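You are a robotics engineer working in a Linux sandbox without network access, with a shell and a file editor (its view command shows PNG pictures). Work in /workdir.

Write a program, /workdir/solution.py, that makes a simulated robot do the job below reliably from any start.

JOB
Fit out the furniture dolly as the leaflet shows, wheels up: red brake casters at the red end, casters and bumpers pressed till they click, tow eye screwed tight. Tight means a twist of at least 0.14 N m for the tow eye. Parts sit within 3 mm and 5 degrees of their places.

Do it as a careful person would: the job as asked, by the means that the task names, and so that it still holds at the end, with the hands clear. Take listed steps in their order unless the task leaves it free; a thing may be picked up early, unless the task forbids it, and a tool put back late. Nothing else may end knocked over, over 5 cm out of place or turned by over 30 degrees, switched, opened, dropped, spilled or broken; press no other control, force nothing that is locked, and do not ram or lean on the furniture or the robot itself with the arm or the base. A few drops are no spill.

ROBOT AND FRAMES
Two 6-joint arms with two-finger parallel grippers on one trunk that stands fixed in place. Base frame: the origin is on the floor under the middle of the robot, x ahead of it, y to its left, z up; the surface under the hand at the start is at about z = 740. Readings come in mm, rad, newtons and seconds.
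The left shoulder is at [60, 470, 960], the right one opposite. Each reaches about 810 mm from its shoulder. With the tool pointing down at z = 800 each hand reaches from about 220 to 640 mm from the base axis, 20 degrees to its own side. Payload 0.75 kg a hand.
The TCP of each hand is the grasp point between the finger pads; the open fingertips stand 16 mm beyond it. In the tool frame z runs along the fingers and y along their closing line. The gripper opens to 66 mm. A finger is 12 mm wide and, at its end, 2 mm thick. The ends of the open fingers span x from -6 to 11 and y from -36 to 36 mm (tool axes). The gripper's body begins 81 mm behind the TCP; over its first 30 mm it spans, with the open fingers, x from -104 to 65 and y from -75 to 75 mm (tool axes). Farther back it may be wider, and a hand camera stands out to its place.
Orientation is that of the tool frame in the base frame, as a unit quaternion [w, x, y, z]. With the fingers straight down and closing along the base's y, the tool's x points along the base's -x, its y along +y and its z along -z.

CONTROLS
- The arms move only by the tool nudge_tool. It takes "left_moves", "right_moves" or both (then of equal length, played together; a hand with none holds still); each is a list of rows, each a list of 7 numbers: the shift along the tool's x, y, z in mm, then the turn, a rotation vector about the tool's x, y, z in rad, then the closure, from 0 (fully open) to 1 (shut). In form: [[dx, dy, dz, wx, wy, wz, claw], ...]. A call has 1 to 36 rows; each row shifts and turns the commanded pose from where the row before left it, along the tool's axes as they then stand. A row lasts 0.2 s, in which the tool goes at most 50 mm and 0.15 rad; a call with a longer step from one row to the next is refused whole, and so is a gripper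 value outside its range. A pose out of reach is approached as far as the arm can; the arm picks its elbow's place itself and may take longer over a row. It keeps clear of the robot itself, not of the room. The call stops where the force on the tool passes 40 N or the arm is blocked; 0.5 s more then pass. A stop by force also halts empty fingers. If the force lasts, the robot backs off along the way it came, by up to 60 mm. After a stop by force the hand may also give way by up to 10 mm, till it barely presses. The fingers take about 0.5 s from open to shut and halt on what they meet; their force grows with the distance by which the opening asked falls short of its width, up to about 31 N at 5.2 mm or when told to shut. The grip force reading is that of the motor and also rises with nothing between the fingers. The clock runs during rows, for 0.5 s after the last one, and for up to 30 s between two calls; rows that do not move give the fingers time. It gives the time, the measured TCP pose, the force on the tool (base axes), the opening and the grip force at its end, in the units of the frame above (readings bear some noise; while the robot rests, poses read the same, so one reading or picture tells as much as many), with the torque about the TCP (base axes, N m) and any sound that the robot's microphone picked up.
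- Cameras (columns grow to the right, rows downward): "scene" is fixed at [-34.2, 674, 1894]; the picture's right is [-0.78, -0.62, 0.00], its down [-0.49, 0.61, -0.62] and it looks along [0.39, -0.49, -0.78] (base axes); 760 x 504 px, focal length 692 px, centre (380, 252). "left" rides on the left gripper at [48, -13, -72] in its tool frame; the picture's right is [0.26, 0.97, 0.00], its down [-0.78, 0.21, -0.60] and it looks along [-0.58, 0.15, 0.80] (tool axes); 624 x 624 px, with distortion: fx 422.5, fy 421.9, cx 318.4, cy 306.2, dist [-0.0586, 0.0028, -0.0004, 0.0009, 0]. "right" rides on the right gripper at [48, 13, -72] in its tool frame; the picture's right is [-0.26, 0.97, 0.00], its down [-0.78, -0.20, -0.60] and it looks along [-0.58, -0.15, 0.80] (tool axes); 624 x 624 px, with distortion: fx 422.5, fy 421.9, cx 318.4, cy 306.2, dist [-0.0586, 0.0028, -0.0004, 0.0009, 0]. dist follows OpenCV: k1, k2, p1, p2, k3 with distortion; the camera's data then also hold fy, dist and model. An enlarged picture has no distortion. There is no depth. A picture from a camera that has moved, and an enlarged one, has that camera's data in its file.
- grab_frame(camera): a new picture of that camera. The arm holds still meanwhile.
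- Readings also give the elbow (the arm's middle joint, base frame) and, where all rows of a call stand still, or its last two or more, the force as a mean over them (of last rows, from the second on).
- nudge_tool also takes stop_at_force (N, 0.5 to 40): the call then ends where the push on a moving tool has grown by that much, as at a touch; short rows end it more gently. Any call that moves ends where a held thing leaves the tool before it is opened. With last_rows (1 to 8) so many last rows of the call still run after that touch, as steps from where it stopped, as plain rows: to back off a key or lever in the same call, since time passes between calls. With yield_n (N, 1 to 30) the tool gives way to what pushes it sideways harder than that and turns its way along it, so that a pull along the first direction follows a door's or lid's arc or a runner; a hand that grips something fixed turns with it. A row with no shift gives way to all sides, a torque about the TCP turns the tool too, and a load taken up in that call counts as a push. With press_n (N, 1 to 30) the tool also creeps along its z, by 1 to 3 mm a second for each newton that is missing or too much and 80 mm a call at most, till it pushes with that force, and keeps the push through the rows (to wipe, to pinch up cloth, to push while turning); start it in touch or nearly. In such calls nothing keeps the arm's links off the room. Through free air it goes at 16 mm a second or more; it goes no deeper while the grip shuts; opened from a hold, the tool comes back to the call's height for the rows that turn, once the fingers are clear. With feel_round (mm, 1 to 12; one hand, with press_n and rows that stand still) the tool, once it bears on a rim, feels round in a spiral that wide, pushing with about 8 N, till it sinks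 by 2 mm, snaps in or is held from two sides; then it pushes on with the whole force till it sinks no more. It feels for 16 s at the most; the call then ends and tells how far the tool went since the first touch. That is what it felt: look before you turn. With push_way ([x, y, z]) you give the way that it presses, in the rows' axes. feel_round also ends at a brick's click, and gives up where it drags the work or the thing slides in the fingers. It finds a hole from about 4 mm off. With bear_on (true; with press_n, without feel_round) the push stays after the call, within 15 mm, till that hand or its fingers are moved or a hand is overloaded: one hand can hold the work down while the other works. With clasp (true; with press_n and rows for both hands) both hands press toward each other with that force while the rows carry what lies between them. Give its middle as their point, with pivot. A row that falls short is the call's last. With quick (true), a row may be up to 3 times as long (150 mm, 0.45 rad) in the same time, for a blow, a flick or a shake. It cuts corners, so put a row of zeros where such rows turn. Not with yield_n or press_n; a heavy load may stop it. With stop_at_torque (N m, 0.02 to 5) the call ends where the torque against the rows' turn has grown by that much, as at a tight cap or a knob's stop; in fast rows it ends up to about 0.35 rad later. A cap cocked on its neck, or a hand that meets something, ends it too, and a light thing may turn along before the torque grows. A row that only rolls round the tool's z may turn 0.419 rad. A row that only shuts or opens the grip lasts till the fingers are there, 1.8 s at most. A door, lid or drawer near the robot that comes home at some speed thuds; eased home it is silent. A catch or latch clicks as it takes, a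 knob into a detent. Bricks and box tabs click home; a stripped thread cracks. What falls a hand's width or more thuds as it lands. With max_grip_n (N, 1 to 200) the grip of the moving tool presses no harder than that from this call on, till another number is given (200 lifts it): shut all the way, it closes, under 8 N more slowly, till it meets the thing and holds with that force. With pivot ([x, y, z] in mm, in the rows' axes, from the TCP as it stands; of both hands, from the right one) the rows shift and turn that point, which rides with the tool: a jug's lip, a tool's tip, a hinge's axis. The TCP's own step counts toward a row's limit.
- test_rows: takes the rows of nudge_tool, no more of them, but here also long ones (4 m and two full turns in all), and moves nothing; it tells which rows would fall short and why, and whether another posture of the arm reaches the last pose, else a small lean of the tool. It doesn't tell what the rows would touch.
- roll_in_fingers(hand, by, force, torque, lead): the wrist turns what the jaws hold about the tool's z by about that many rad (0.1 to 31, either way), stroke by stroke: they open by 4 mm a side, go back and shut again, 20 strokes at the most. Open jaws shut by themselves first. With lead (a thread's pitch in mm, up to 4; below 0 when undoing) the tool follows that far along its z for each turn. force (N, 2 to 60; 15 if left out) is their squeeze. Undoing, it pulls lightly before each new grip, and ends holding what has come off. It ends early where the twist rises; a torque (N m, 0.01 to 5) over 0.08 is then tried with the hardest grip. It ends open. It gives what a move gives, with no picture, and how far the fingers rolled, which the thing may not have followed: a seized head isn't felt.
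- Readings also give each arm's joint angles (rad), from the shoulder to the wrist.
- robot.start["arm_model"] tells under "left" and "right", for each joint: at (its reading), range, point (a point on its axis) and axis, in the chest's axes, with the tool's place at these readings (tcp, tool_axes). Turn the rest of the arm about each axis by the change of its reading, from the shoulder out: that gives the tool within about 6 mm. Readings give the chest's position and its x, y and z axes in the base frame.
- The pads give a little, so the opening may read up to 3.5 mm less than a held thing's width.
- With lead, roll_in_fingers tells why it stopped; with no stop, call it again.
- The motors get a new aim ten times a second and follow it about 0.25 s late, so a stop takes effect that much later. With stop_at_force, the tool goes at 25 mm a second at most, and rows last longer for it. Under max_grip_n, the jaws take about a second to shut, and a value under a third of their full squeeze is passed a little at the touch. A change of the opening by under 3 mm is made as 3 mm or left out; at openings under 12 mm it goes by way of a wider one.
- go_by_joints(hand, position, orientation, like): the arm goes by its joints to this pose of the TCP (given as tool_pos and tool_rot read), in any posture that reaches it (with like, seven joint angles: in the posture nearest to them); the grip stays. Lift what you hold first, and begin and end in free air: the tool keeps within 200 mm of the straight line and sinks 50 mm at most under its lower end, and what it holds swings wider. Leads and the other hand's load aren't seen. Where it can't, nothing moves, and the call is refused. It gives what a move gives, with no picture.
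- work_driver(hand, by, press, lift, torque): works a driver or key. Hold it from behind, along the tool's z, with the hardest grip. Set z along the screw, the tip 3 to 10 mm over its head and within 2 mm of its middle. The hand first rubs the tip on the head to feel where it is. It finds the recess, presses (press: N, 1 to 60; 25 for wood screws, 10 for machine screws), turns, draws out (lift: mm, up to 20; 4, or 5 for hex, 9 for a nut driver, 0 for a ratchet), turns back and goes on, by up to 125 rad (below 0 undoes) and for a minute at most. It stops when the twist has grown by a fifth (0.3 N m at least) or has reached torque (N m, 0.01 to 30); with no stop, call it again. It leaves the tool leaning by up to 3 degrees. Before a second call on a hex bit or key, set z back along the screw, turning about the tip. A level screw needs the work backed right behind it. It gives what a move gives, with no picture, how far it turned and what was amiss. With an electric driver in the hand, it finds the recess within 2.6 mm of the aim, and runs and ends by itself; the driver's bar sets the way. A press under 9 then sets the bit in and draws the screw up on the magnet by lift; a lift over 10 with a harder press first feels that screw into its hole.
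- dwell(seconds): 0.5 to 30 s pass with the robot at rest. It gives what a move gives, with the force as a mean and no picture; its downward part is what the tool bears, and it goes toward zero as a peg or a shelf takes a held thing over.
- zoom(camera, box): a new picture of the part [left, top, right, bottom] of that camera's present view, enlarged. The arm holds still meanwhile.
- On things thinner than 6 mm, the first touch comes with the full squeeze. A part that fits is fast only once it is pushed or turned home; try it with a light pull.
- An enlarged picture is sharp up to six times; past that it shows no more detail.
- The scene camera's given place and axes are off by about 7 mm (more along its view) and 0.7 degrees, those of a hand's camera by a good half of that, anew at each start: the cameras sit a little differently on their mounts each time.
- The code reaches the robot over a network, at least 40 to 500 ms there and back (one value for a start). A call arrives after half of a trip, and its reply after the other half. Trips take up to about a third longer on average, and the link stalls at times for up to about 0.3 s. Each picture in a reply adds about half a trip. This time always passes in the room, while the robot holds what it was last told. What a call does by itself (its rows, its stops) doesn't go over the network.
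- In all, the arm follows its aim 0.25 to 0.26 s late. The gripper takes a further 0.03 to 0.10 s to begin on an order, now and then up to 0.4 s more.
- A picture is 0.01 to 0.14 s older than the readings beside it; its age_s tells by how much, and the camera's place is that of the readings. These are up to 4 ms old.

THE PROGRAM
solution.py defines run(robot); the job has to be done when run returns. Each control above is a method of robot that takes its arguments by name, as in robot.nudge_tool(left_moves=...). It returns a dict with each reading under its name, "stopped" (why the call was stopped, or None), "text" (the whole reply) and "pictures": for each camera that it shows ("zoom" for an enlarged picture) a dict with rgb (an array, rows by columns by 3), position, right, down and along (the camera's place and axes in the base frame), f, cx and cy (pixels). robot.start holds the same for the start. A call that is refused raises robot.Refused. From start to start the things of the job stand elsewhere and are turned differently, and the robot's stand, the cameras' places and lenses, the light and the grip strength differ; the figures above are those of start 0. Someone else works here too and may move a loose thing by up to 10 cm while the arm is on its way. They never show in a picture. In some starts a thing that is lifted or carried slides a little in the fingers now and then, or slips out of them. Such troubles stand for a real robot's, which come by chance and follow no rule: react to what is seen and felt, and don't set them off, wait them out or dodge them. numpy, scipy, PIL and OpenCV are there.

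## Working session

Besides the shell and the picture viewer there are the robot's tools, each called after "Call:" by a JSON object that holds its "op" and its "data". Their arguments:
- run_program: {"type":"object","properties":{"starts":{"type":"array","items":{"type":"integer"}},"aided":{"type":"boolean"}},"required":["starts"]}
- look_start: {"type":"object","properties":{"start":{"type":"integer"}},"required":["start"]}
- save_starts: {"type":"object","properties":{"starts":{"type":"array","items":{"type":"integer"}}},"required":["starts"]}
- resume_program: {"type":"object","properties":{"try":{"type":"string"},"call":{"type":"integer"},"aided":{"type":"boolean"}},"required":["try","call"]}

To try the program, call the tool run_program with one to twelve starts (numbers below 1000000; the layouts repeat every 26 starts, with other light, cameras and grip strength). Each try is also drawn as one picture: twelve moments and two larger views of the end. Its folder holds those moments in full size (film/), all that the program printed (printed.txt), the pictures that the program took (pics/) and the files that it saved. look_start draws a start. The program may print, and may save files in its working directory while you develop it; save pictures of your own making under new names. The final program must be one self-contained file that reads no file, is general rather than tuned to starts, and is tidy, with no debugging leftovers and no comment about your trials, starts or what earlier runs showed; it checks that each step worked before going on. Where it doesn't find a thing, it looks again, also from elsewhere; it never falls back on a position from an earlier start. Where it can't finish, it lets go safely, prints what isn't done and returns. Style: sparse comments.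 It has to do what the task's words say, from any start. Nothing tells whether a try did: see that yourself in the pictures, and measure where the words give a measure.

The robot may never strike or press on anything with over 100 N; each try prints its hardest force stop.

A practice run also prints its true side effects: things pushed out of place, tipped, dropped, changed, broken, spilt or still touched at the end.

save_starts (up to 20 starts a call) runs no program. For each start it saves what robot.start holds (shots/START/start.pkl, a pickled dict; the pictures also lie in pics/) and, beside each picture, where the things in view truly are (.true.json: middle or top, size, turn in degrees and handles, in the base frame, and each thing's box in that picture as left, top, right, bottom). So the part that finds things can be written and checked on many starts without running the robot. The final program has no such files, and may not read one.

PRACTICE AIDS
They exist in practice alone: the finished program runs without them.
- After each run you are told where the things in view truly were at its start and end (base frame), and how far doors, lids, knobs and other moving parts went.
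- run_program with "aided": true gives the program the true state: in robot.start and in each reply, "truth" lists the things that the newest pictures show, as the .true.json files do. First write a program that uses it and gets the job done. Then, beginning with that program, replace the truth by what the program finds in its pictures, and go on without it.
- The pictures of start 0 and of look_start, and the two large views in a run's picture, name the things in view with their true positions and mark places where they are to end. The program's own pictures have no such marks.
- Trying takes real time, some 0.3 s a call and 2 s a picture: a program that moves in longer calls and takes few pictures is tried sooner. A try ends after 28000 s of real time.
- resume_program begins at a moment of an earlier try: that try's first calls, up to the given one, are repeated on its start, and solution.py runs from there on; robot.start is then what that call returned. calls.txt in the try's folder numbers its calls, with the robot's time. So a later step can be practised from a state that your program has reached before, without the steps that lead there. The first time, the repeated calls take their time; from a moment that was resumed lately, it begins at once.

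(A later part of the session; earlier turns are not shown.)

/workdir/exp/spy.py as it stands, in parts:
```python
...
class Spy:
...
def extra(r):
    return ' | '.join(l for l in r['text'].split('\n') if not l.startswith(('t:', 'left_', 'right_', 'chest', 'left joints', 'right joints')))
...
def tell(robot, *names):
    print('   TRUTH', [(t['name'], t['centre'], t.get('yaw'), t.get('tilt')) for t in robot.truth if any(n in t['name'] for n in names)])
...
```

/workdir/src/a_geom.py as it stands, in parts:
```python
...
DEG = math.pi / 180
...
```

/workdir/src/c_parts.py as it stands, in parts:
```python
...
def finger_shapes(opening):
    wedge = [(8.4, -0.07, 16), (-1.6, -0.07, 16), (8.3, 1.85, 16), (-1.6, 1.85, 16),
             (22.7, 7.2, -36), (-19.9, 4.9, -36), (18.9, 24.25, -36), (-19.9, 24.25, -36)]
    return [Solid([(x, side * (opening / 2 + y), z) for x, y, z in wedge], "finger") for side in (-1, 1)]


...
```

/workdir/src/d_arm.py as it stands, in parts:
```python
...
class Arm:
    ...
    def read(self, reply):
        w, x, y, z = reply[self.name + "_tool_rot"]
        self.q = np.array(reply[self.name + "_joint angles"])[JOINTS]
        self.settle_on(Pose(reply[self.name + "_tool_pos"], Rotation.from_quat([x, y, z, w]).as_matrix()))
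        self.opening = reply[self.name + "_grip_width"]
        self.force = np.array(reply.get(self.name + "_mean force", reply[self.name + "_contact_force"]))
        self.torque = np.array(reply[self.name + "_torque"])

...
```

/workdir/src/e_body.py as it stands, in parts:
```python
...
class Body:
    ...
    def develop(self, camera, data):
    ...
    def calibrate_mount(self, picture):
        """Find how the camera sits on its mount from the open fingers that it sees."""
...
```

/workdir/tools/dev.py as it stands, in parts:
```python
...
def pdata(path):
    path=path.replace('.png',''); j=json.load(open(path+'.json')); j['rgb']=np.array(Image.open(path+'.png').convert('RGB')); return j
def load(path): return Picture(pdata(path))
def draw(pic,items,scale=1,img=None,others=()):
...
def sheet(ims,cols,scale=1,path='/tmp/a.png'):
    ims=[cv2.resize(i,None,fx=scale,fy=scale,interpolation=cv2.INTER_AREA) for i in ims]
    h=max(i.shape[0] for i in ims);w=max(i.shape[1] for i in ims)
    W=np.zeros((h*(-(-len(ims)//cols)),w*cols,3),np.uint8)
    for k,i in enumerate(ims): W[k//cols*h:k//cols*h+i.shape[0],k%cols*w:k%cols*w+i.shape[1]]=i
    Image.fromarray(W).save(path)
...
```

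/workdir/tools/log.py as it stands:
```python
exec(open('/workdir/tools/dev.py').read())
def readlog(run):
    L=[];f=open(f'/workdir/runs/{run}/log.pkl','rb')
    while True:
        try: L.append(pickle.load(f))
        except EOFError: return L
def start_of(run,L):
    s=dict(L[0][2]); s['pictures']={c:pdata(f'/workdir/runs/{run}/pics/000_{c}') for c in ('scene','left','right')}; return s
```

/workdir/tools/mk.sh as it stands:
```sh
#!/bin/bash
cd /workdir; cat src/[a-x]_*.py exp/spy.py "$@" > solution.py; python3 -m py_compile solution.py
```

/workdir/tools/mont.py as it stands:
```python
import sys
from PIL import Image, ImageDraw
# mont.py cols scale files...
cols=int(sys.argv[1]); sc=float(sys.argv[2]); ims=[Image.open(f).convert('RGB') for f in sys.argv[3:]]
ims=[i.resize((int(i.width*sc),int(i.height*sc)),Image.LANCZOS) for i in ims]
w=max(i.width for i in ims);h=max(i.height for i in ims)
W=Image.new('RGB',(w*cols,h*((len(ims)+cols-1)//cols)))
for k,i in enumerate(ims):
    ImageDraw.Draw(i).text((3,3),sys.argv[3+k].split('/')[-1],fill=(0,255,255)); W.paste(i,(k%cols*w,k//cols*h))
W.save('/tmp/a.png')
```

```bash
cd /workdir && cut -c1-150 runs/010_start12/printed.txt | head -62; python3 tools/mont.py 4 0.7 runs/010_start12/pics/*zoom.png
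```

```text
first pos [-0.2  1.3 40.8] q5 2.179 F [-4.   6.5  5.3] T [-0.21, -0.1, 0.0] 33.2 
   TRUTH [('tow eye', [376.0, 10.0, 807.0], -21.0, 3)]
first pos [-1.5  0.9 39. ] q5 1.621 F [ 1.3 -2.6  5.8] T [-0.23, -0.21, 0.0] 33.2 
   TRUTH [('tow eye', [375.0, 9.0, 804.0], -50.0, 4)]
first pos [-1.5  0.6 39. ] q5 1.060 F [ 3.1 -5.5  8.6] T [-0.05, -0.12, 0.03] 33.1 
   TRUTH [('tow eye', [375.0, 9.0, 804.0], -82.0, 4)]
first pos [-1.7  0.6 39. ] q5 0.502 F [-2.2  1.6  4.4] T [-0.18, -0.18, 0.01] 33.1 
   TRUTH [('tow eye', [374.0, 9.0, 804.0], -114.0, 4)]
first pos [-1.7  0.6 38.8] q5 -0.049 F [-6.2  8.3  1.7] T [-0.34, -0.17, 0.05] 33.1 
   TRUTH [('tow eye', [374.0, 9.0, 804.0], -146.0, 4)]
first pos [-2.   0.8 38.6] q5 -0.607 F [ 1.  -2.9  5.8] T [0.28, 0.2, 0.06] 33.2 
   TRUTH [('tow eye', [374.0, 9.0, 803.0], -177.0, 0)]
first pos [-1.9  1.2 38.2] q5 -1.158 F [ 2.7 -3.5  5.2] T [0.25, 0.27, 0.06] 33.1 
   TRUTH [('tow eye', [374.0, 9.0, 803.0], 152.0, 0)]
first pos [-1.6  1.5 37.8] q5 -1.712 F [ 2.4 -3.9  4. ] T [0.3, 0.34, 0.07] 33.1 
   TRUTH [('tow eye', [374.0, 10.0, 803.0], 121.0, 0)]
first pos [-1.3  1.6 37.7] q5 -2.268 F [ 0.8 -1.8  4.1] T [0.3, 0.19, 0.09] 33.1 
   TRUTH [('tow eye', [375.0, 10.0, 803.0], 89.0, 0)]
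first pos [-1.1  1.5 37.6] q5 -2.825 F [ 0.8 -1.4  4.2] T [0.12, 0.26, 0.05] 33.1 
   TRUTH [('tow eye', [375.0, 10.0, 803.0], 57.0, 0)]
   TRUTH [('tow eye', [375.0, 10.0, 803.0], 57.0, 0)]
regrip pos [ 0.4  0.7 40.7] q5 1.886 F [-2.5  5.   3.4] T [0.27, 0.2, -0.01] 5.0 
stroke pos [-2.7 -1.5 39.7] q5 -1.258 F [-2.2  0.9  5. ] T [-0.09, -0.12, 0.02] 4.6 
   TRUTH [('tow eye', [374.0, 9.0, 802.0], -130.0, 0)]
regrip pos [ 0.   1.4 42.2] q5 1.886 F [-8.  13.3 -0.5] T [-0.34, -0.13, -0.02] 5.1 
stroke pos [-2.9 -1.9 40.6] q5 -1.258 F [-4.4  3.2 -0.2] T [0.01, -0.04, 0.01] 5.2 
   TRUTH [('tow eye', [375.0, 9.0, 802.0], 50.0, 0)]
regrip pos [-0.4 -0.1 41.6] q5 1.881 F [-4.5  6.3  0.6] T [-0.17, -0.05, 0.02] 6.2 
stroke pos [-1.6 -1.7 40.8] q5 -1.265 F [-6.   5.9 -0.1] T [0.18, 0.06, 0.03] 6.0 
   TRUTH [('tow eye', [375.0, 7.0, 801.0], -130.0, 0)]
regrip pos [-0.7 -1.6 38.6] q5 1.878 F [-3.8  6.   0.1] T [-0.3, -0.14, 0.03] 6.0 
stroke pos [-1.3 -1.5 37.8] q5 -1.266 F [-1.9  2.6  0.5] T [-0.28, -0.23, 0.03] 5.4 
   TRUTH [('tow eye', [376.0, 8.0, 800.0], 50.0, 0)]
regrip pos [-2.1 -1.5 37.6] q5 1.867 F [-6.2  9.5 -0.5] T [-0.14, -0.23, -0.01] 5.7 
stroke pos [-2.9 -1.  36. ] q5 -1.277 F [-2.6  2.7 -0. ] T [-0.24, -0.09, 0.02] 5.0 
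   TRUTH [('tow eye', [373.0, 8.0, 800.0], -131.0, 0)]
regrip pos [-1.   0.  37.7] q5 1.864 F [-0.5  0.9 -0.3] T [-0.12, -0.11, 0.03] 4.7 
stroke pos [-4.6 -0.5 36.4] q5 -1.280 F [ 1.1 -5.5  2.2] T [0.2, -0.02, 0.06] 4.6 
   TRUTH [('tow eye', [373.0, 10.0, 799.0], 48.0, 0)]
regrip pos [-0.6  0.2 36.1] q5 1.844 F [ 3.6 -6.7  1.3] T [0.28, 0.09, -0.02] 4.5 
stroke pos [-3.2 -0.8 35.2] q5 -1.295 F [ 0.2 -3.9  2.4] T [0.07, 0.04, 0.05] 4.5 
   TRUTH [('tow eye', [374.0, 9.0, 798.0], -132.0, 0)]
regrip pos [ 1.5 -2.5 36.2] q5 1.831 F [-1.   0.3  1.5] T [0.3, 0.22, -0.01] 5.0 
stroke pos [-1.9 -3.2 35.2] q5 -1.321 F [-2.5 -0.6  1.4] T [-0.11, -0.17, -0.01] 5.0 
   TRUTH [('tow eye', [376.0, 7.0, 798.0], 46.0, 0)]
regrip pos [ 0.2 -0.6 35.1] q5 1.827 F [ 4.6 -6.7  0.7] T [0.03, 0.03, -0.02] 4.6 
stroke pos [-3.6 -1.  34.6] q5 -1.321 F [-1.4  0.3  0.3] T [0.09, -0.11, 0.04] 4.6 
   TRUTH [('tow eye', [374.0, 9.0, 797.0], -134.0, 0)]
regrip pos [-1.4  1.3 32.5] q5 1.811 F [ 2.5 -4.6  0.6] T [-0.3, -0.25, -0.01] 4.5 
stroke pos [-4.5  1.6 32. ] q5 -1.333 F [-2.6  0.1  1.2] T [-0.1, -0.13, 0.08] 4.5 
   TRUTH [('tow eye', [373.0, 12.0, 797.0], 46.0, 0)]
regrip pos [-1.8  0.6 32.8] q5 1.808 F [ 1.4 -1.6  0.6] T [0.14, 0.07, 0.03] 5.1 
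stroke pos [-2.5  0.5 31.9] q5 -1.336 F [ 2.4 -4.7  2. ] T [0.3, 0.06, 0.03] 5.0 
   TRUTH [('tow eye', [373.0, 9.0, 796.0], -134.0, 0)]
regrip pos [ 0.2 -0.3 33. ] q5 1.794 F [-2.8  3.6  0. ] T [-0.11, -0.16, 0.06] 4.6 
stroke pos [ 0.3 -0.4 32.8] q5 1.690 F [ 0.9 -1.1  3.4] T [-0.24, -0.12, -0.25] 4.5 stopped in row 3 (left hand): the torque grew by the amount asked;
CALL 106
more pos [ 0.2 -0.3 32.9] q5 1.688 F [-3.8  5.9 -0.1] T [-0.22, -0.08, 0.08] 4.5 
more pos [ 0.2 -0.4 32.9] q5 1.688 F [-3.2  5.3  0. ] T [-0.18, -0.12, 0.07] 4.5 
more pos [ 0.2 -0.4 32.9] q5 1.688 F [-2.9  4.9 -0.1] T [-0.22, -0.09, 0.06] 4.5 
more pos [ 0.2 -0.4 32.9] q5 1.688 F [-2.8  4.6 -0. ] T [-0.2, -0.11, 0.07] 4.5 
more pos [ 0.2 -0.4 32.9] q5 1.686 F [-2.4  4.   0.2] T [-0.21, -0.09, 0.08] 4.5 
```

```bash
cd /workdir && cat > exp/e6.py <<'EOF'
def run(robot):
    robot = Spy(robot)
    def go(rows, **kw):
        r = robot.nudge_tool(left_moves=rows, **kw); print('q5 %.3f Tz %.2f open %.1f gf %.1f' % (r['left_joint angles'][6], r['left_torque'][2], r['left_grip_width'], r['left_grip_force']), extra(r)[:150]); return r
    for k in range(44):
        r = go([[0, 0, 0, 0, 0, .01 if k < 24 else .03, 1], [0] * 6 + [1]])
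        if k % 6 == 5: robot.grab_frame(camera='left'); tell(robot, 'eye', 'frame')
EOF
tools/mk.sh exp/e6.py; sed -n 100,108p runs/010_start12/calls.txt; python3 - <<'EOF'
exec(open('/workdir/tools/log.py').read())
L=readlog('010_start12')
for i,(n,kw,d) in enumerate(L[-24:-14]): print(len(L)-24+i+30,n,d.get('t'),d.get('left_joint angles',[0]*7)[6],d.get('left_grip_width'),len(kw.get('left_moves',[])))
EOF
```

```text
100 228.1 s nudge_tool
101 233.9 s nudge_tool
102 234.3 s grab_frame
103 235.7 s nudge_tool
104 236.9 s nudge_tool
105 238.2 s nudge_tool
106 239.5 s nudge_tool
107 241.3 s nudge_tool
108 247.2 s nudge_tool
130 nudge_tool 308.2 -1.337 52.7 3
131 nudge_tool 314.1 1.799 52.7 25
132 grab_frame None 0 None 0
133 nudge_tool 315.8 1.806 52.7 2
134 nudge_tool 317.2 1.794 52.7 2
135 nudge_tool 319.0 1.794 4.6 3
136 nudge_tool 320.3 1.689 4.5 25
137 nudge_tool 321.7 1.688 4.5 3
138 nudge_tool 323.2 1.688 4.5 3
139 nudge_tool 324.6 1.688 4.5 3
```

Call:
{"op": "resume_program", "data": {"try": "010_start12", "call": 135, "aided": true}}

```text
start 12: the program ran to its end; ended at 377 s after 51 calls; force stops 0; side effects: dolly eye is still touched; picture: runs/011_start12/film.png
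truly, at the start (base frame, mm): dolly frame middle [458.0, 9.0, 760.0], turned -89.0 degrees; caster bushing middle [617.0, 281.0, 759.0], turned 86.0 degrees; caster bushing middle [304.0, 23.0, 759.0], turned 29.0 degrees; caster bushing middle [621.0, 172.0, 759.0], turned 42.0 degrees; caster bushing middle [331.0, 312.0, 759.0], turned 151.0 degrees; plain caster middle [456.0, -202.0, 784.0], turned 4.0 degrees; plain caster middle [371.0, -307.0, 756.0], turned 25.0 degrees; brake caster middle [546.0, -196.0, 784.0], turned 4.0 degrees; brake caster middle [531.0, -322.0, 754.0], turned 82.0 degrees; end bumper middle [309.0, 214.0, 753.0], turned -92.0 degrees; end bumper middle [301.0, -229.0, 753.0], turned -11.0 degrees; tow eye middle [526.0, 272.0, 789.0], turned -80.0 degrees; caster wheel middle [468.0, -201.0, 817.0], turned to 0.0 degrees (shut 0.0, open 360.0); caster wheel middle [368.0, -272.0, 753.0], turned to 7.0 degrees (shut 0.0, open 360.0); bushing block middle [472.0, 263.0, 757.0], turned -80.0 degrees; caster wheel middle [548.0, -196.0, 817.0], turned to 0.0 degrees (shut 0.0, open 360.0)
truly, at the end (base frame, mm): dolly frame middle [459.0, 6.0, 760.0], turned -93.0 degrees; caster bushing middle [617.0, 281.0, 759.0], turned 86.0 degrees; caster bushing middle [304.0, 23.0, 759.0], turned 29.0 degrees; caster bushing middle [621.0, 172.0, 759.0], turned 42.0 degrees; caster bushing middle [331.0, 312.0, 759.0], turned 151.0 degrees; plain caster middle [456.0, -202.0, 784.0], turned 4.0 degrees; plain caster middle [371.0, -307.0, 756.0], turned 25.0 degrees; brake caster middle [546.0, -196.0, 784.0], turned 4.0 degrees; brake caster middle [531.0, -322.0, 754.0], turned 82.0 degrees; end bumper middle [309.0, 214.0, 753.0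], turned -92.0 degrees; end bumper middle [301.0, -229.0, 753.0], turned -11.0 degrees; tow eye middle [376.0, 10.0, 796.0], turned -156.0 degrees; caster wheel middle [468.0, -201.0, 817.0], turned to 0.0 degrees (shut 0.0, open 360.0); worn brake middle [330.0, -525.0, 756.0], turned 90.0 degrees; caster wheel middle [548.0, -196.0, 817.0], turned to 0.0 degrees (shut 0.0, open 360.0); caster wheel middle [368.0, -272.0, 753.0], turned to 7.0 degrees (shut 0.0, open 360.0)
truly, parts that move: caster wheel turns from 0 (shut) to 360 (open) degrees: 0 at the start, 0 to 0 on the way, 0 at the end; caster wheel turns from 0 (shut) to 360 (open) degrees: 7 at the start, 7 to 7 on the way, 7 at the end; caster wheel turns from 0 (shut) to 360 (open) degrees: 0 at the start, 0 to 0 on the way, 0 at the end
q5 1.794 Tz 0.10 open 4.5 gf 32.1 
q5 1.785 Tz 0.13 open 4.5 gf 31.4 
q5 1.785 Tz 0.23 open 4.5 gf 32.0 
q5 1.772 Tz 0.15 open 4.5 gf 32.1 
q5 1.758 Tz 0.20 open 4.5 gf 31.9 
q5 1.756 Tz 0.23 open 4.5 gf 31.8 
   TRUTH [('dolly frame', [458.0, 7.0, 760.0], -90.0, 0), ('tow eye', [375.0, 7.0, 796.0], -137.0, 0)]
q5 1.744 Tz 0.22 open 4.5 gf 32.6 
q5 1.730 Tz 0.17 open 4.5 gf 32.0 
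q5 1.726 Tz 0.18 open 4.5 gf 32.1 
q5 1.712 Tz 0.17 open 4.5 gf 32.0 
q5 1.700 Tz 0.22 open 4.5 gf 31.7 
q5 1.689 Tz 0.23 open 4.5 gf 31.8 
   TRUTH [('dolly frame', [458.0, 7.0, 760.0], -90.0, 0), ('tow eye', [375.0, 7.0, 796.0], -141.0, 0)]
q5 1.682 Tz 0.27 open 4.5 gf 32.2 
q5 1.674 Tz 0.23 open 4.5 gf 32.6 
q5 1.667 Tz 0.27 open 4.5 gf 31.7 
q5 1.658 Tz 0.29 open 4.5 gf 31.8 
q5 1.648 Tz 0.23 open 4.5 gf 31.9 
q5 1.639 Tz 0.28 open 4.5 gf 32.1 
   TRUTH [('dolly frame', [458.0, 7.0, 760.0], -90.0, 0), ('tow eye', [375.0, 7.0, 796.0], -144.0, 0)]
q5 1.630 Tz 0.25 open 4.5 gf 31.9 
q5 1.616 Tz 0.23 open 4.5 gf 32.1 
q5 1.611 Tz 0.31 open 4.5 gf 31.8 
q5 1.592 Tz 0.24 open 4.5 gf 31.6 
q5 1.585 Tz 0.24 open 4.5 gf 31.7 
q5 1.580 Tz 0.33 open 4.5 gf 31.6 
   TRUTH [('dolly frame', [458.0, 7.0, 760.0], -90.0, 0), ('tow eye', [375.0, 7.0, 796.0], -147.0, 0)]
q5 1.545 Tz 0.28 open 4.5 gf 32.4 
q5 1.517 Tz 0.26 open 4.5 gf 31.6 
q5 1.487 Tz 0.26 open 4.5 gf 31.9 
q5 1.471 Tz 0.48 open 4.6 gf 32.0 
q5 1.457 Tz 0.67 open 4.8 gf 32.2 
q5 1.422 Tz 0.69 open 5.3 gf 32.3 
   TRUTH [('dolly frame', [458.0, 7.0, 760.0], -90.0, 0), ('tow eye', [375.0, 7.0, 796.0], -153.0, 0)]
q5 1.398 Tz 0.77 open 5.8 gf 31.7 
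q5 1.374 Tz 0.76 open 6.2 gf 31.7 
q5 1.332 Tz 0.71 open 6.7 gf 32.3 
q5 1.309 Tz 0.77 open 7.2 gf 31.8 
q5 1.278 Tz 0.80 open 7.6 gf 31.9 
q5 1.250 Tz 0.90 open 8.1 gf 31.2 
   TRUTH [('dolly frame', [458.0, 8.0, 760.0], -91.0, 0), ('tow eye', [375.0, 9.0, 796.0], -154.0, 0)]
q5 1.223 Tz 0.86 open 8.6 gf 31.9 
q5 1.196 Tz 0.93 open 9.2 gf 32.3 
q5 1.168 Tz 0.92 open 9.8 gf 32.4 
q5 1.141 Tz 0.99 open 10.4 gf 32.3 
q5 1.119 Tz 1.03 open 10.8 gf 32.6 
q5 1.089 Tz 1.09 open 11.6 gf 32.1 
   TRUTH [('dolly frame', [458.0, 7.0, 760.0], -92.0, 0), ('tow eye', [375.0, 9.0, 796.0], -154.0, 0)]
q5 1.065 Tz 1.13 open 12.0 gf 31.7 
q5 1.023 Tz 1.02 open 12.4 gf 31.9
```

```bash
cd /workdir; cut -c1-170 runs/011_start12/printed.txt | head -24
```

```text
q5 1.794 Tz 0.10 open 4.5 gf 32.1 
q5 1.785 Tz 0.13 open 4.5 gf 31.4 
q5 1.785 Tz 0.23 open 4.5 gf 32.0 
q5 1.772 Tz 0.15 open 4.5 gf 32.1 
q5 1.758 Tz 0.20 open 4.5 gf 31.9 
q5 1.756 Tz 0.23 open 4.5 gf 31.8 
   TRUTH [('dolly frame', [458.0, 7.0, 760.0], -90.0, 0), ('tow eye', [375.0, 7.0, 796.0], -137.0, 0)]
q5 1.744 Tz 0.22 open 4.5 gf 32.6 
q5 1.730 Tz 0.17 open 4.5 gf 32.0 
q5 1.726 Tz 0.18 open 4.5 gf 32.1 
q5 1.712 Tz 0.17 open 4.5 gf 32.0 
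q5 1.700 Tz 0.22 open 4.5 gf 31.7 
q5 1.689 Tz 0.23 open 4.5 gf 31.8 
   TRUTH [('dolly frame', [458.0, 7.0, 760.0], -90.0, 0), ('tow eye', [375.0, 7.0, 796.0], -141.0, 0)]
q5 1.682 Tz 0.27 open 4.5 gf 32.2 
q5 1.674 Tz 0.23 open 4.5 gf 32.6 
q5 1.667 Tz 0.27 open 4.5 gf 31.7 
q5 1.658 Tz 0.29 open 4.5 gf 31.8 
q5 1.648 Tz 0.23 open 4.5 gf 31.9 
q5 1.639 Tz 0.28 open 4.5 gf 32.1 
   TRUTH [('dolly frame', [458.0, 7.0, 760.0], -90.0, 0), ('tow eye', [375.0, 7.0, 796.0], -144.0, 0)]
q5 1.630 Tz 0.25 open 4.5 gf 31.9 
q5 1.616 Tz 0.23 open 4.5 gf 32.1 
q5 1.611 Tz 0.31 open 4.5 gf 31.8 
```

```bash
cd /workdir
for r in 006_start12 007_start12 007_start9 008_start12 009_start12 010_start12 011_start12; do echo $r; tail -1 runs/$r/calls.txt; ls -l --time-style=full-iso -tr runs/$r runs/$r/pics | grep -v '^d\|total' | awk '{print $7, $9}' | grep '^[0-9]' | sort | sed -n '1p;$p'; ls runs/$r/pics/*.png | wc -l; done
```

```text
006_start12
148 250.8 s grab_frame
00:00:00.000000000 000_left.json
23:35:29.346832111 v148.jpg
33
007_start12
175 362.1 s grab_frame
00:00:00.000000000 000_left.json
23:46:03.259707410 printed.txt
35
007_start9
42 58.2 s zoom
00:00:00.000000000 000_left.json
23:41:29.679695871 log.pkl
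22
008_start12
33 62.1 s grab_frame
00:00:00.000000000 000_left.json
23:52:57.428346747 v033.jpg
11
009_start12
48 96.6 s grab_frame
00:00:00.000000000 000_left.json
23:55:29.099731276 printed.txt
14
010_start12
153 344.3 s grab_frame
00:00:00.000000000 039_left.json
23:56:35.109993255 solution.py
24
011_start12
186 377.1 s nudge_tool
00:00:00.000000000 177_left.json
00:08:48.736171745 printed.txt
7
```

```bash
cd /workdir && for r in 006_start12 007_start12 009_start12 010_start12 011_start12; do echo $r; stat -c '%y %w %n' runs/$r/solution.py runs/$r/log.pkl runs/$r/printed.txt runs/$r/film.png | cut -c1-19,36-55,72-; done; nproc; free -m
```

```text
006_start12
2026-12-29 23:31:23 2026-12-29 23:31:23 runs/006_start12/solution.py
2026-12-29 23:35:29 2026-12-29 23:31:24 runs/006_start12/log.pkl
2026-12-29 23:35:29 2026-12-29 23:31:24 runs/006_start12/printed.txt
1970-01-01 00:00:00 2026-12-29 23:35:37 runs/006_start12/film.png
007_start12
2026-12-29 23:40:33 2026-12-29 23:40:33 runs/007_start12/solution.py
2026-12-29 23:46:03 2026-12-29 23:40:34 runs/007_start12/log.pkl
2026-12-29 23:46:03 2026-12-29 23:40:34 runs/007_start12/printed.txt
1970-01-01 00:00:00 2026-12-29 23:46:20 runs/007_start12/film.png
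009_start12
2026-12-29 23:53:58 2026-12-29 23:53:58 runs/009_start12/solution.py
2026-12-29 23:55:29 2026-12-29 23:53:58 runs/009_start12/log.pkl
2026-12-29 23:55:29 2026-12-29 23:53:58 runs/009_start12/printed.txt
1970-01-01 00:00:00 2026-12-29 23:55:40 runs/009_start12/film.png
010_start12
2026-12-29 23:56:35 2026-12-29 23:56:35 runs/010_start12/solution.py
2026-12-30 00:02:09 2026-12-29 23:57:20 runs/010_start12/log.pkl
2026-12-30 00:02:09 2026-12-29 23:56:35 runs/010_start12/printed.txt
1970-01-01 00:00:00 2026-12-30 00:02:24 runs/010_start12/film.png
011_start12
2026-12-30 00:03:48 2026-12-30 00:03:48 runs/011_start12/solution.py
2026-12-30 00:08:48 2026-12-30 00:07:32 runs/011_start12/log.pkl
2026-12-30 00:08:48 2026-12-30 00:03:49 runs/011_start12/printed.txt
1970-01-01 00:00:00 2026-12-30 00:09:12 runs/011_start12/film.png
2
               total        used        free      shared  buff/cache   available
Mem:            3984         298        3741          13         137        3686
Swap:              0           0           0
```

```bash
cd /workdir && cat exp/e2.py; grep -n "snap\|TRUTH" runs/006_start12/printed.txt | cut -c1-260; python3 - <<'EOF'
import pickle,numpy as np
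np.set_printoptions(precision=2,suppress=True,linewidth=200)
for s in range(13):
    d=pickle.load(open(f'/workdir/shots/{s}/start.pkl','rb'))
    p=d['pictures']['scene']; print(s,np.array(p['position']),np.array(p['along']),p['f'],p['rgb'].shape,np.array(d['arm_model']['left']['point'][1]),np.array(d['arm_model']['right']['point'][1]),d['chest position'],d['left_tool_pos'],d['right_tool_pos'])
EOF
```

```text
def run(robot):
    robot = Spy(robot); b = setup(robot); a = b.arms['left']; F = b.frame
    P = tp(thing(robot, 'end bumper', (309, 214)))
    held = pick(b, 'left', 'bumper', P, grasp(15, 90 * DEG)); tell(robot, 'bumper')
    put(b, 'left', 'bumper', held, b.frame @ Pose((-PIN_X, 0, BAR_TOP)), PIN_HEIGHT, [0, 3, 6, 10, 15, 20, 25, 29]); tell(robot, 'bumper', 'frame')
    P = tp(thing(robot, 'caster bushing', (331, 312))); P = Pose(P.p)
    held = pick(b, 'left', 'bushing', P, grasp(6)); tell(robot, 'bushing')
    put(b, 'left', 'bushing', held, Pose(b.frame @ vec(-125, -82.5, 40)), SHANK, [0, 3, 6, 10, 15, 20]); tell(robot, 'bushing', 'frame')
    P = tp(thing(robot, 'caster bushing', (304, 23))); P = Pose(P.p)
    held = pick(b, 'left', 'bushing', P, grasp(6, -60 * DEG, 35 * DEG)); tell(robot, 'bushing')
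    put(b, 'left', 'bushing', held, Pose(b.frame @ vec(125, -82.5, 40)), SHANK, [0, 3, 6, 10, 15, 20]); tell(robot, 'bushing', 'frame')
    b.follow(a, [a.tool.moved(EZ * 60), a.solve(Pose((330, 400, 980), downward(0)))])
    P = tp(thing(robot, 'brake caster', (546, -196))); blk = tp(dict(name='caster block', centre=[496, -234, 757], yaw=-86))
    held = pick(b, 'right', 'brake caster', P, grasp(18, 0, 0, 0), [(SHAPES['caster block'], blk)], .3); tell(robot, 'caster')
    put(b, 'right', 'brake caster', held, b.frame @ Pose((125, -82.5, 50), turn(EZ * 90 * DEG)), STEM, [0, 3, 6, 10, 15, 20, 25, 29]); tell(robot, 'caster', 'frame')
21:   TRUTH [('end bumper', [310.0, 214.0, 800.0], -93.0, 1), ('end bumper', [301.0, -229.0, 753.0], -11.0, 0)]
37:   creep f 15 [ 0.8 -1.1 -0.7] [-0.5 -0.1  0.1] F [10.5 -7.2 22.7] 33.1 heard: snap
47:   TRUTH [('dolly frame', [458.0, 9.0, 760.0], -90.0, 0), ('end bumper', [457.0, 161.0, 775.0], -89.0, 0), ('end bumper', [301.0, -229.0, 753.0], -11.0, 0)]
52:   TRUTH [('caster bushing', [617.0, 281.0, 759.0], 86.0, 0), ('caster bushing', [304.0, 23.0, 759.0], 29.0, 0), ('caster bushing', [621.0, 172.0, 759.0], 42.0, 0), ('caster bushing', [330.0, 312.0, 807.0], 151.0, 1), ('bushing block', [472.0, 263.0, 757.0]
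73:   TRUTH [('dolly frame', [458.0, 9.0, 760.0], -90.0, 0), ('caster bushing', [617.0, 281.0, 759.0], 86.0, 0), ('caster bushing', [304.0, 23.0, 759.0], 29.0, 0), ('caster bushing', [621.0, 172.0, 759.0], 42.0, 0), ('caster bushing', [367.0, 134.0, 790.0], 12
78:   TRUTH [('caster bushing', [617.0, 281.0, 759.0], 86.0, 0), ('caster bushing', [302.0, 26.0, 804.0], 28.0, 0), ('caster bushing', [621.0, 172.0, 759.0], 42.0, 0), ('caster bushing', [367.0, 134.0, 790.0], 127.0, 66), ('bushing block', [472.0, 263.0, 757.0
103:   TRUTH [('dolly frame', [458.0, 8.0, 760.0], -90.0, 0), ('caster bushing', [617.0, 281.0, 759.0], 86.0, 0), ('caster bushing', [377.0, -117.0, 772.0], 28.0, 0), ('caster bushing', [621.0, 172.0, 759.0], 42.0, 0), ('caster bushing', [367.0, 135.0, 790.0],
108:   TRUTH [('caster bushing', [617.0, 281.0, 759.0], 86.0, 0), ('caster bushing', [377.0, -117.0, 772.0], 28.0, 0), ('caster bushing', [621.0, 172.0, 759.0], 42.0, 0), ('caster bushing', [367.0, 135.0, 790.0], 137.0, 67), ('plain caster', [455.0, -202.0, 78
129:   creep f 20 [ 0.8 -0.2 -0.5] [-0.  -0.2 -0. ] F [ 2.2  0.6 27.7] 25.3 heard: snap
138:   TRUTH [('dolly frame', [459.0, 9.0, 760.0], -89.0, 0), ('caster bushing', [617.0, 281.0, 759.0], 86.0, 0), ('caster bushing', [377.0, -117.0, 772.0], 30.0, 0), ('caster bushing', [621.0, 172.0, 759.0], 42.0, 0), ('caster bushing', [367.0, 135.0, 790.0],
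0 [ -34.2  674.  1894. ] [ 0.39 -0.49 -0.78] 692.4 (504, 760, 3) [ 60. 470.   0.] [  60. -470.    0.] [-0.1, -0.1, 959.9] [301.3, 186.4, 1078.5] [278.7, -80.0, 1082.0]
1 [ 121.5 -756.5 1921. ] [ 0.19  0.57 -0.8 ] 692.4 (504, 760, 3) [ 60. 470.   0.] [  60. -470.    0.] [0.0, 0.1, 960.0] [359.0, 215.5, 1051.3] [338.4, -102.6, 1006.9]
2 [ 180.9 1059.3 1594.2] [ 0.18 -0.78 -0.6 ] 692.4 (504, 760, 3) [ 60. 470.   0.] [  60. -470.    0.] [0.1, -0.0, 960.2] [357.3, 218.2, 1072.9] [351.3, -38.8, 990.2]
3 [ 160.1 -367.7 1628.3] [ 0.28  0.55 -0.79] 553.6 (504, 760, 3) [ 60. 470.   0.] [  60. -470.    0.] [0.2, -0.0, 960.0] [387.8, 414.9, 1012.7] [353.0, -6.9, 964.5]
4 [ -88.2 -671.7 1686.9] [ 0.43  0.47 -0.77] 587.0 (504, 760, 3) [ 60. 470.   0.] [  60. -470.    0.] [-0.1, 0.1, 960.0] [431.1, 242.4, 994.7] [335.3, -706.8, 1010.0]
5 [ 261.9  395.4 1638.7] [ 0.18 -0.52 -0.83] 567.7 (504, 760, 3) [ 60. 470.   0.] [  60. -470.    0.] [-0.0, 0.1, 960.0] [337.4, 107.3, 1026.1] [316.0, -159.7, 1052.6]
6 [  -0.7  984.7 2248.6] [ 0.28 -0.51 -0.81] 692.4 (504, 760, 3) [ 60. 470.   0.] [  60. -470.    0.] [-0.0, -0.1, 960.1] [429.6, 378.0, 990.1] [348.5, -61.6, 1028.6]
7 [ 152.8  549.9 1606.1] [ 0.26 -0.46 -0.85] 561.5 (504, 760, 3) [ 60. 470.   0.] [  60. -470.    0.] [-0.1, -0.0, 960.0] [359.8, 213.1, 987.8] [335.2, -114.0, 1005.4]
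8 [  54.1 -809.7 1581.5] [ 0.3   0.65 -0.7 ] 572.5 (504, 760, 3) [ 60. 470.   0.] [  60. -470.    0.] [-0.1, -0.1, 959.9] [411.4, 279.9, 1048.4] [368.7, -662.4, 1036.2]
9 [ 324.2 -568.7 1533. ] [ 0.18  0.65 -0.74] 595.8 (504, 760, 3) [ 60. 470.   0.] [  60. -470.    0.] [-0.2, -0.1, 960.0] [262.4, 124.2, 1093.1] [274.2, -95.0, 1062.2]
10 [ 106.8  594.6 1879.4] [ 0.27 -0.51 -0.82] 692.4 (504, 760, 3) [ 60. 470.   0.] [  60. -470.    0.] [0.1, -0.2, 959.8] [275.4, 91.0, 1069.5] [265.0, -116.6, 1073.7]
11 [ 286.7  643.6 1686.1] [ 0.12 -0.48 -0.87] 616.8 (504, 760, 3) [ 60. 470.   0.] [  60. -470.    0.] [0.1, -0.3, 960.1] [350.2, 274.3, 1000.1] [353.7, 5.0, 962.5]
12 [ 309.4 -621.2 1557.6] [ 0.1   0.62 -0.78] 572.1 (504, 760, 3) [ 60. 470.   0.] [  60. -470.    0.] [0.0, -0.1, 960.2] [315.7, 160.5, 1075.2] [275.4, -90.5, 1054.5]
```

```bash
cd /workdir && python3 tools/mont.py 3 0.85 shots/{1,2,3,4,5,6,7,8,9,10,11,12}/pics/000_scene.png
```

```text
(no output)
```

View /tmp/a.png

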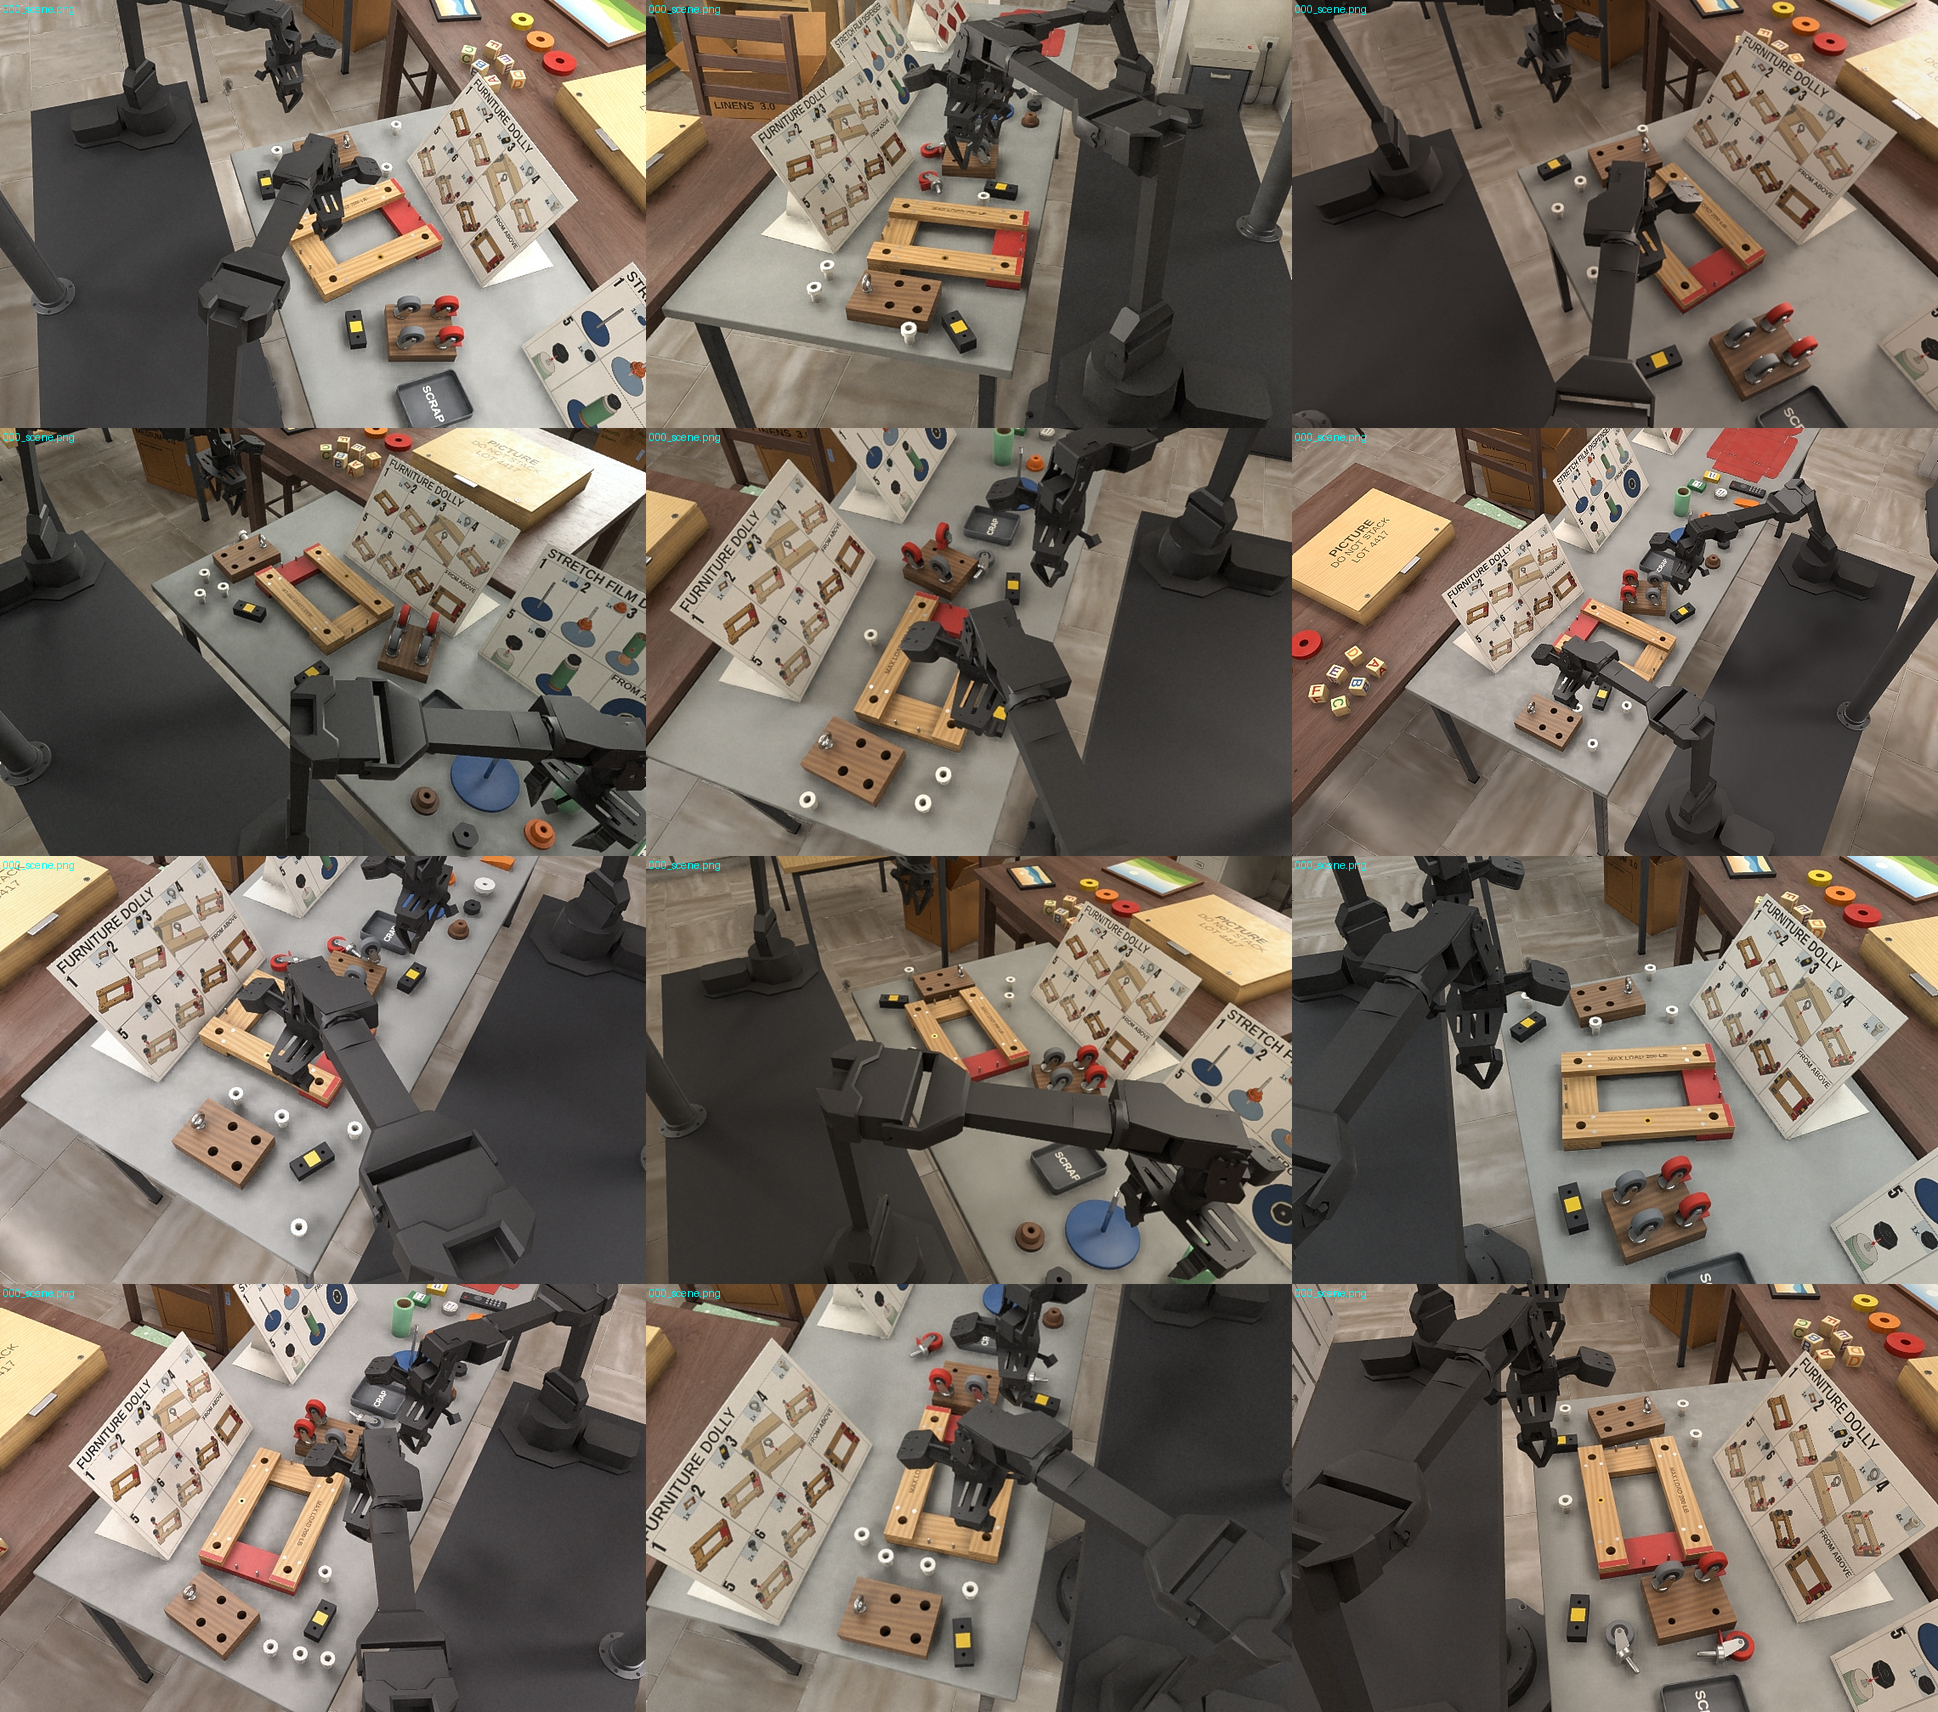

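```bash
cd /workdir && cat > /tmp/t.py <<'EOF'
exec(open('/workdir/tools/log.py').read())
run='007_start9'; L=readlog(run); S=start_of(run,L)
class R: start=S
ims=[]
for name in ['000','005','008','011']:
    b=Body(R); a=b.arms['left']
    d=pdata(f'runs/{run}/pics/{name}_left')
    if name!='000':
        i=[k for k,l in enumerate(L) if l[0]=='grab_frame' and np.allclose(l[2]['pics'].get('left',{}).get('position',[0,0,0]),d['position'],atol=.2)][0]
        a.read(L[i-1][2])
    p=b.develop('left',d); T0=p.tool
    f=b.calibrate_mount(p); print(name,f.score,f.count,a.errors[9:12],a.errors[12:]/DEG,a.opening)
    ims.append(draw(p,[(finger_shapes(p.opening),p.tool)]))
sheet(ims,2,1)
EOF
python3 /tmp/t.py
```

```text
000 0.6862901515464503 157.43496076475571 [0.83 0.58 1.14] [ 0.01 -0.02  0.06] 65.9
005 0.6462748146069618 152.0038363955574 [1.11 0.97 0.09] [ 0.01 -0.02  0.07] 65.9
008 0.6401696920959844 151.33611521149072 [ 1.13  1.03 -0.11] [ 0.   -0.01  0.07] 65.9
011 0.6637331873392006 154.25159273763023 [1.11 0.89 0.33] [ 0.   -0.01  0.07] 65.9
```

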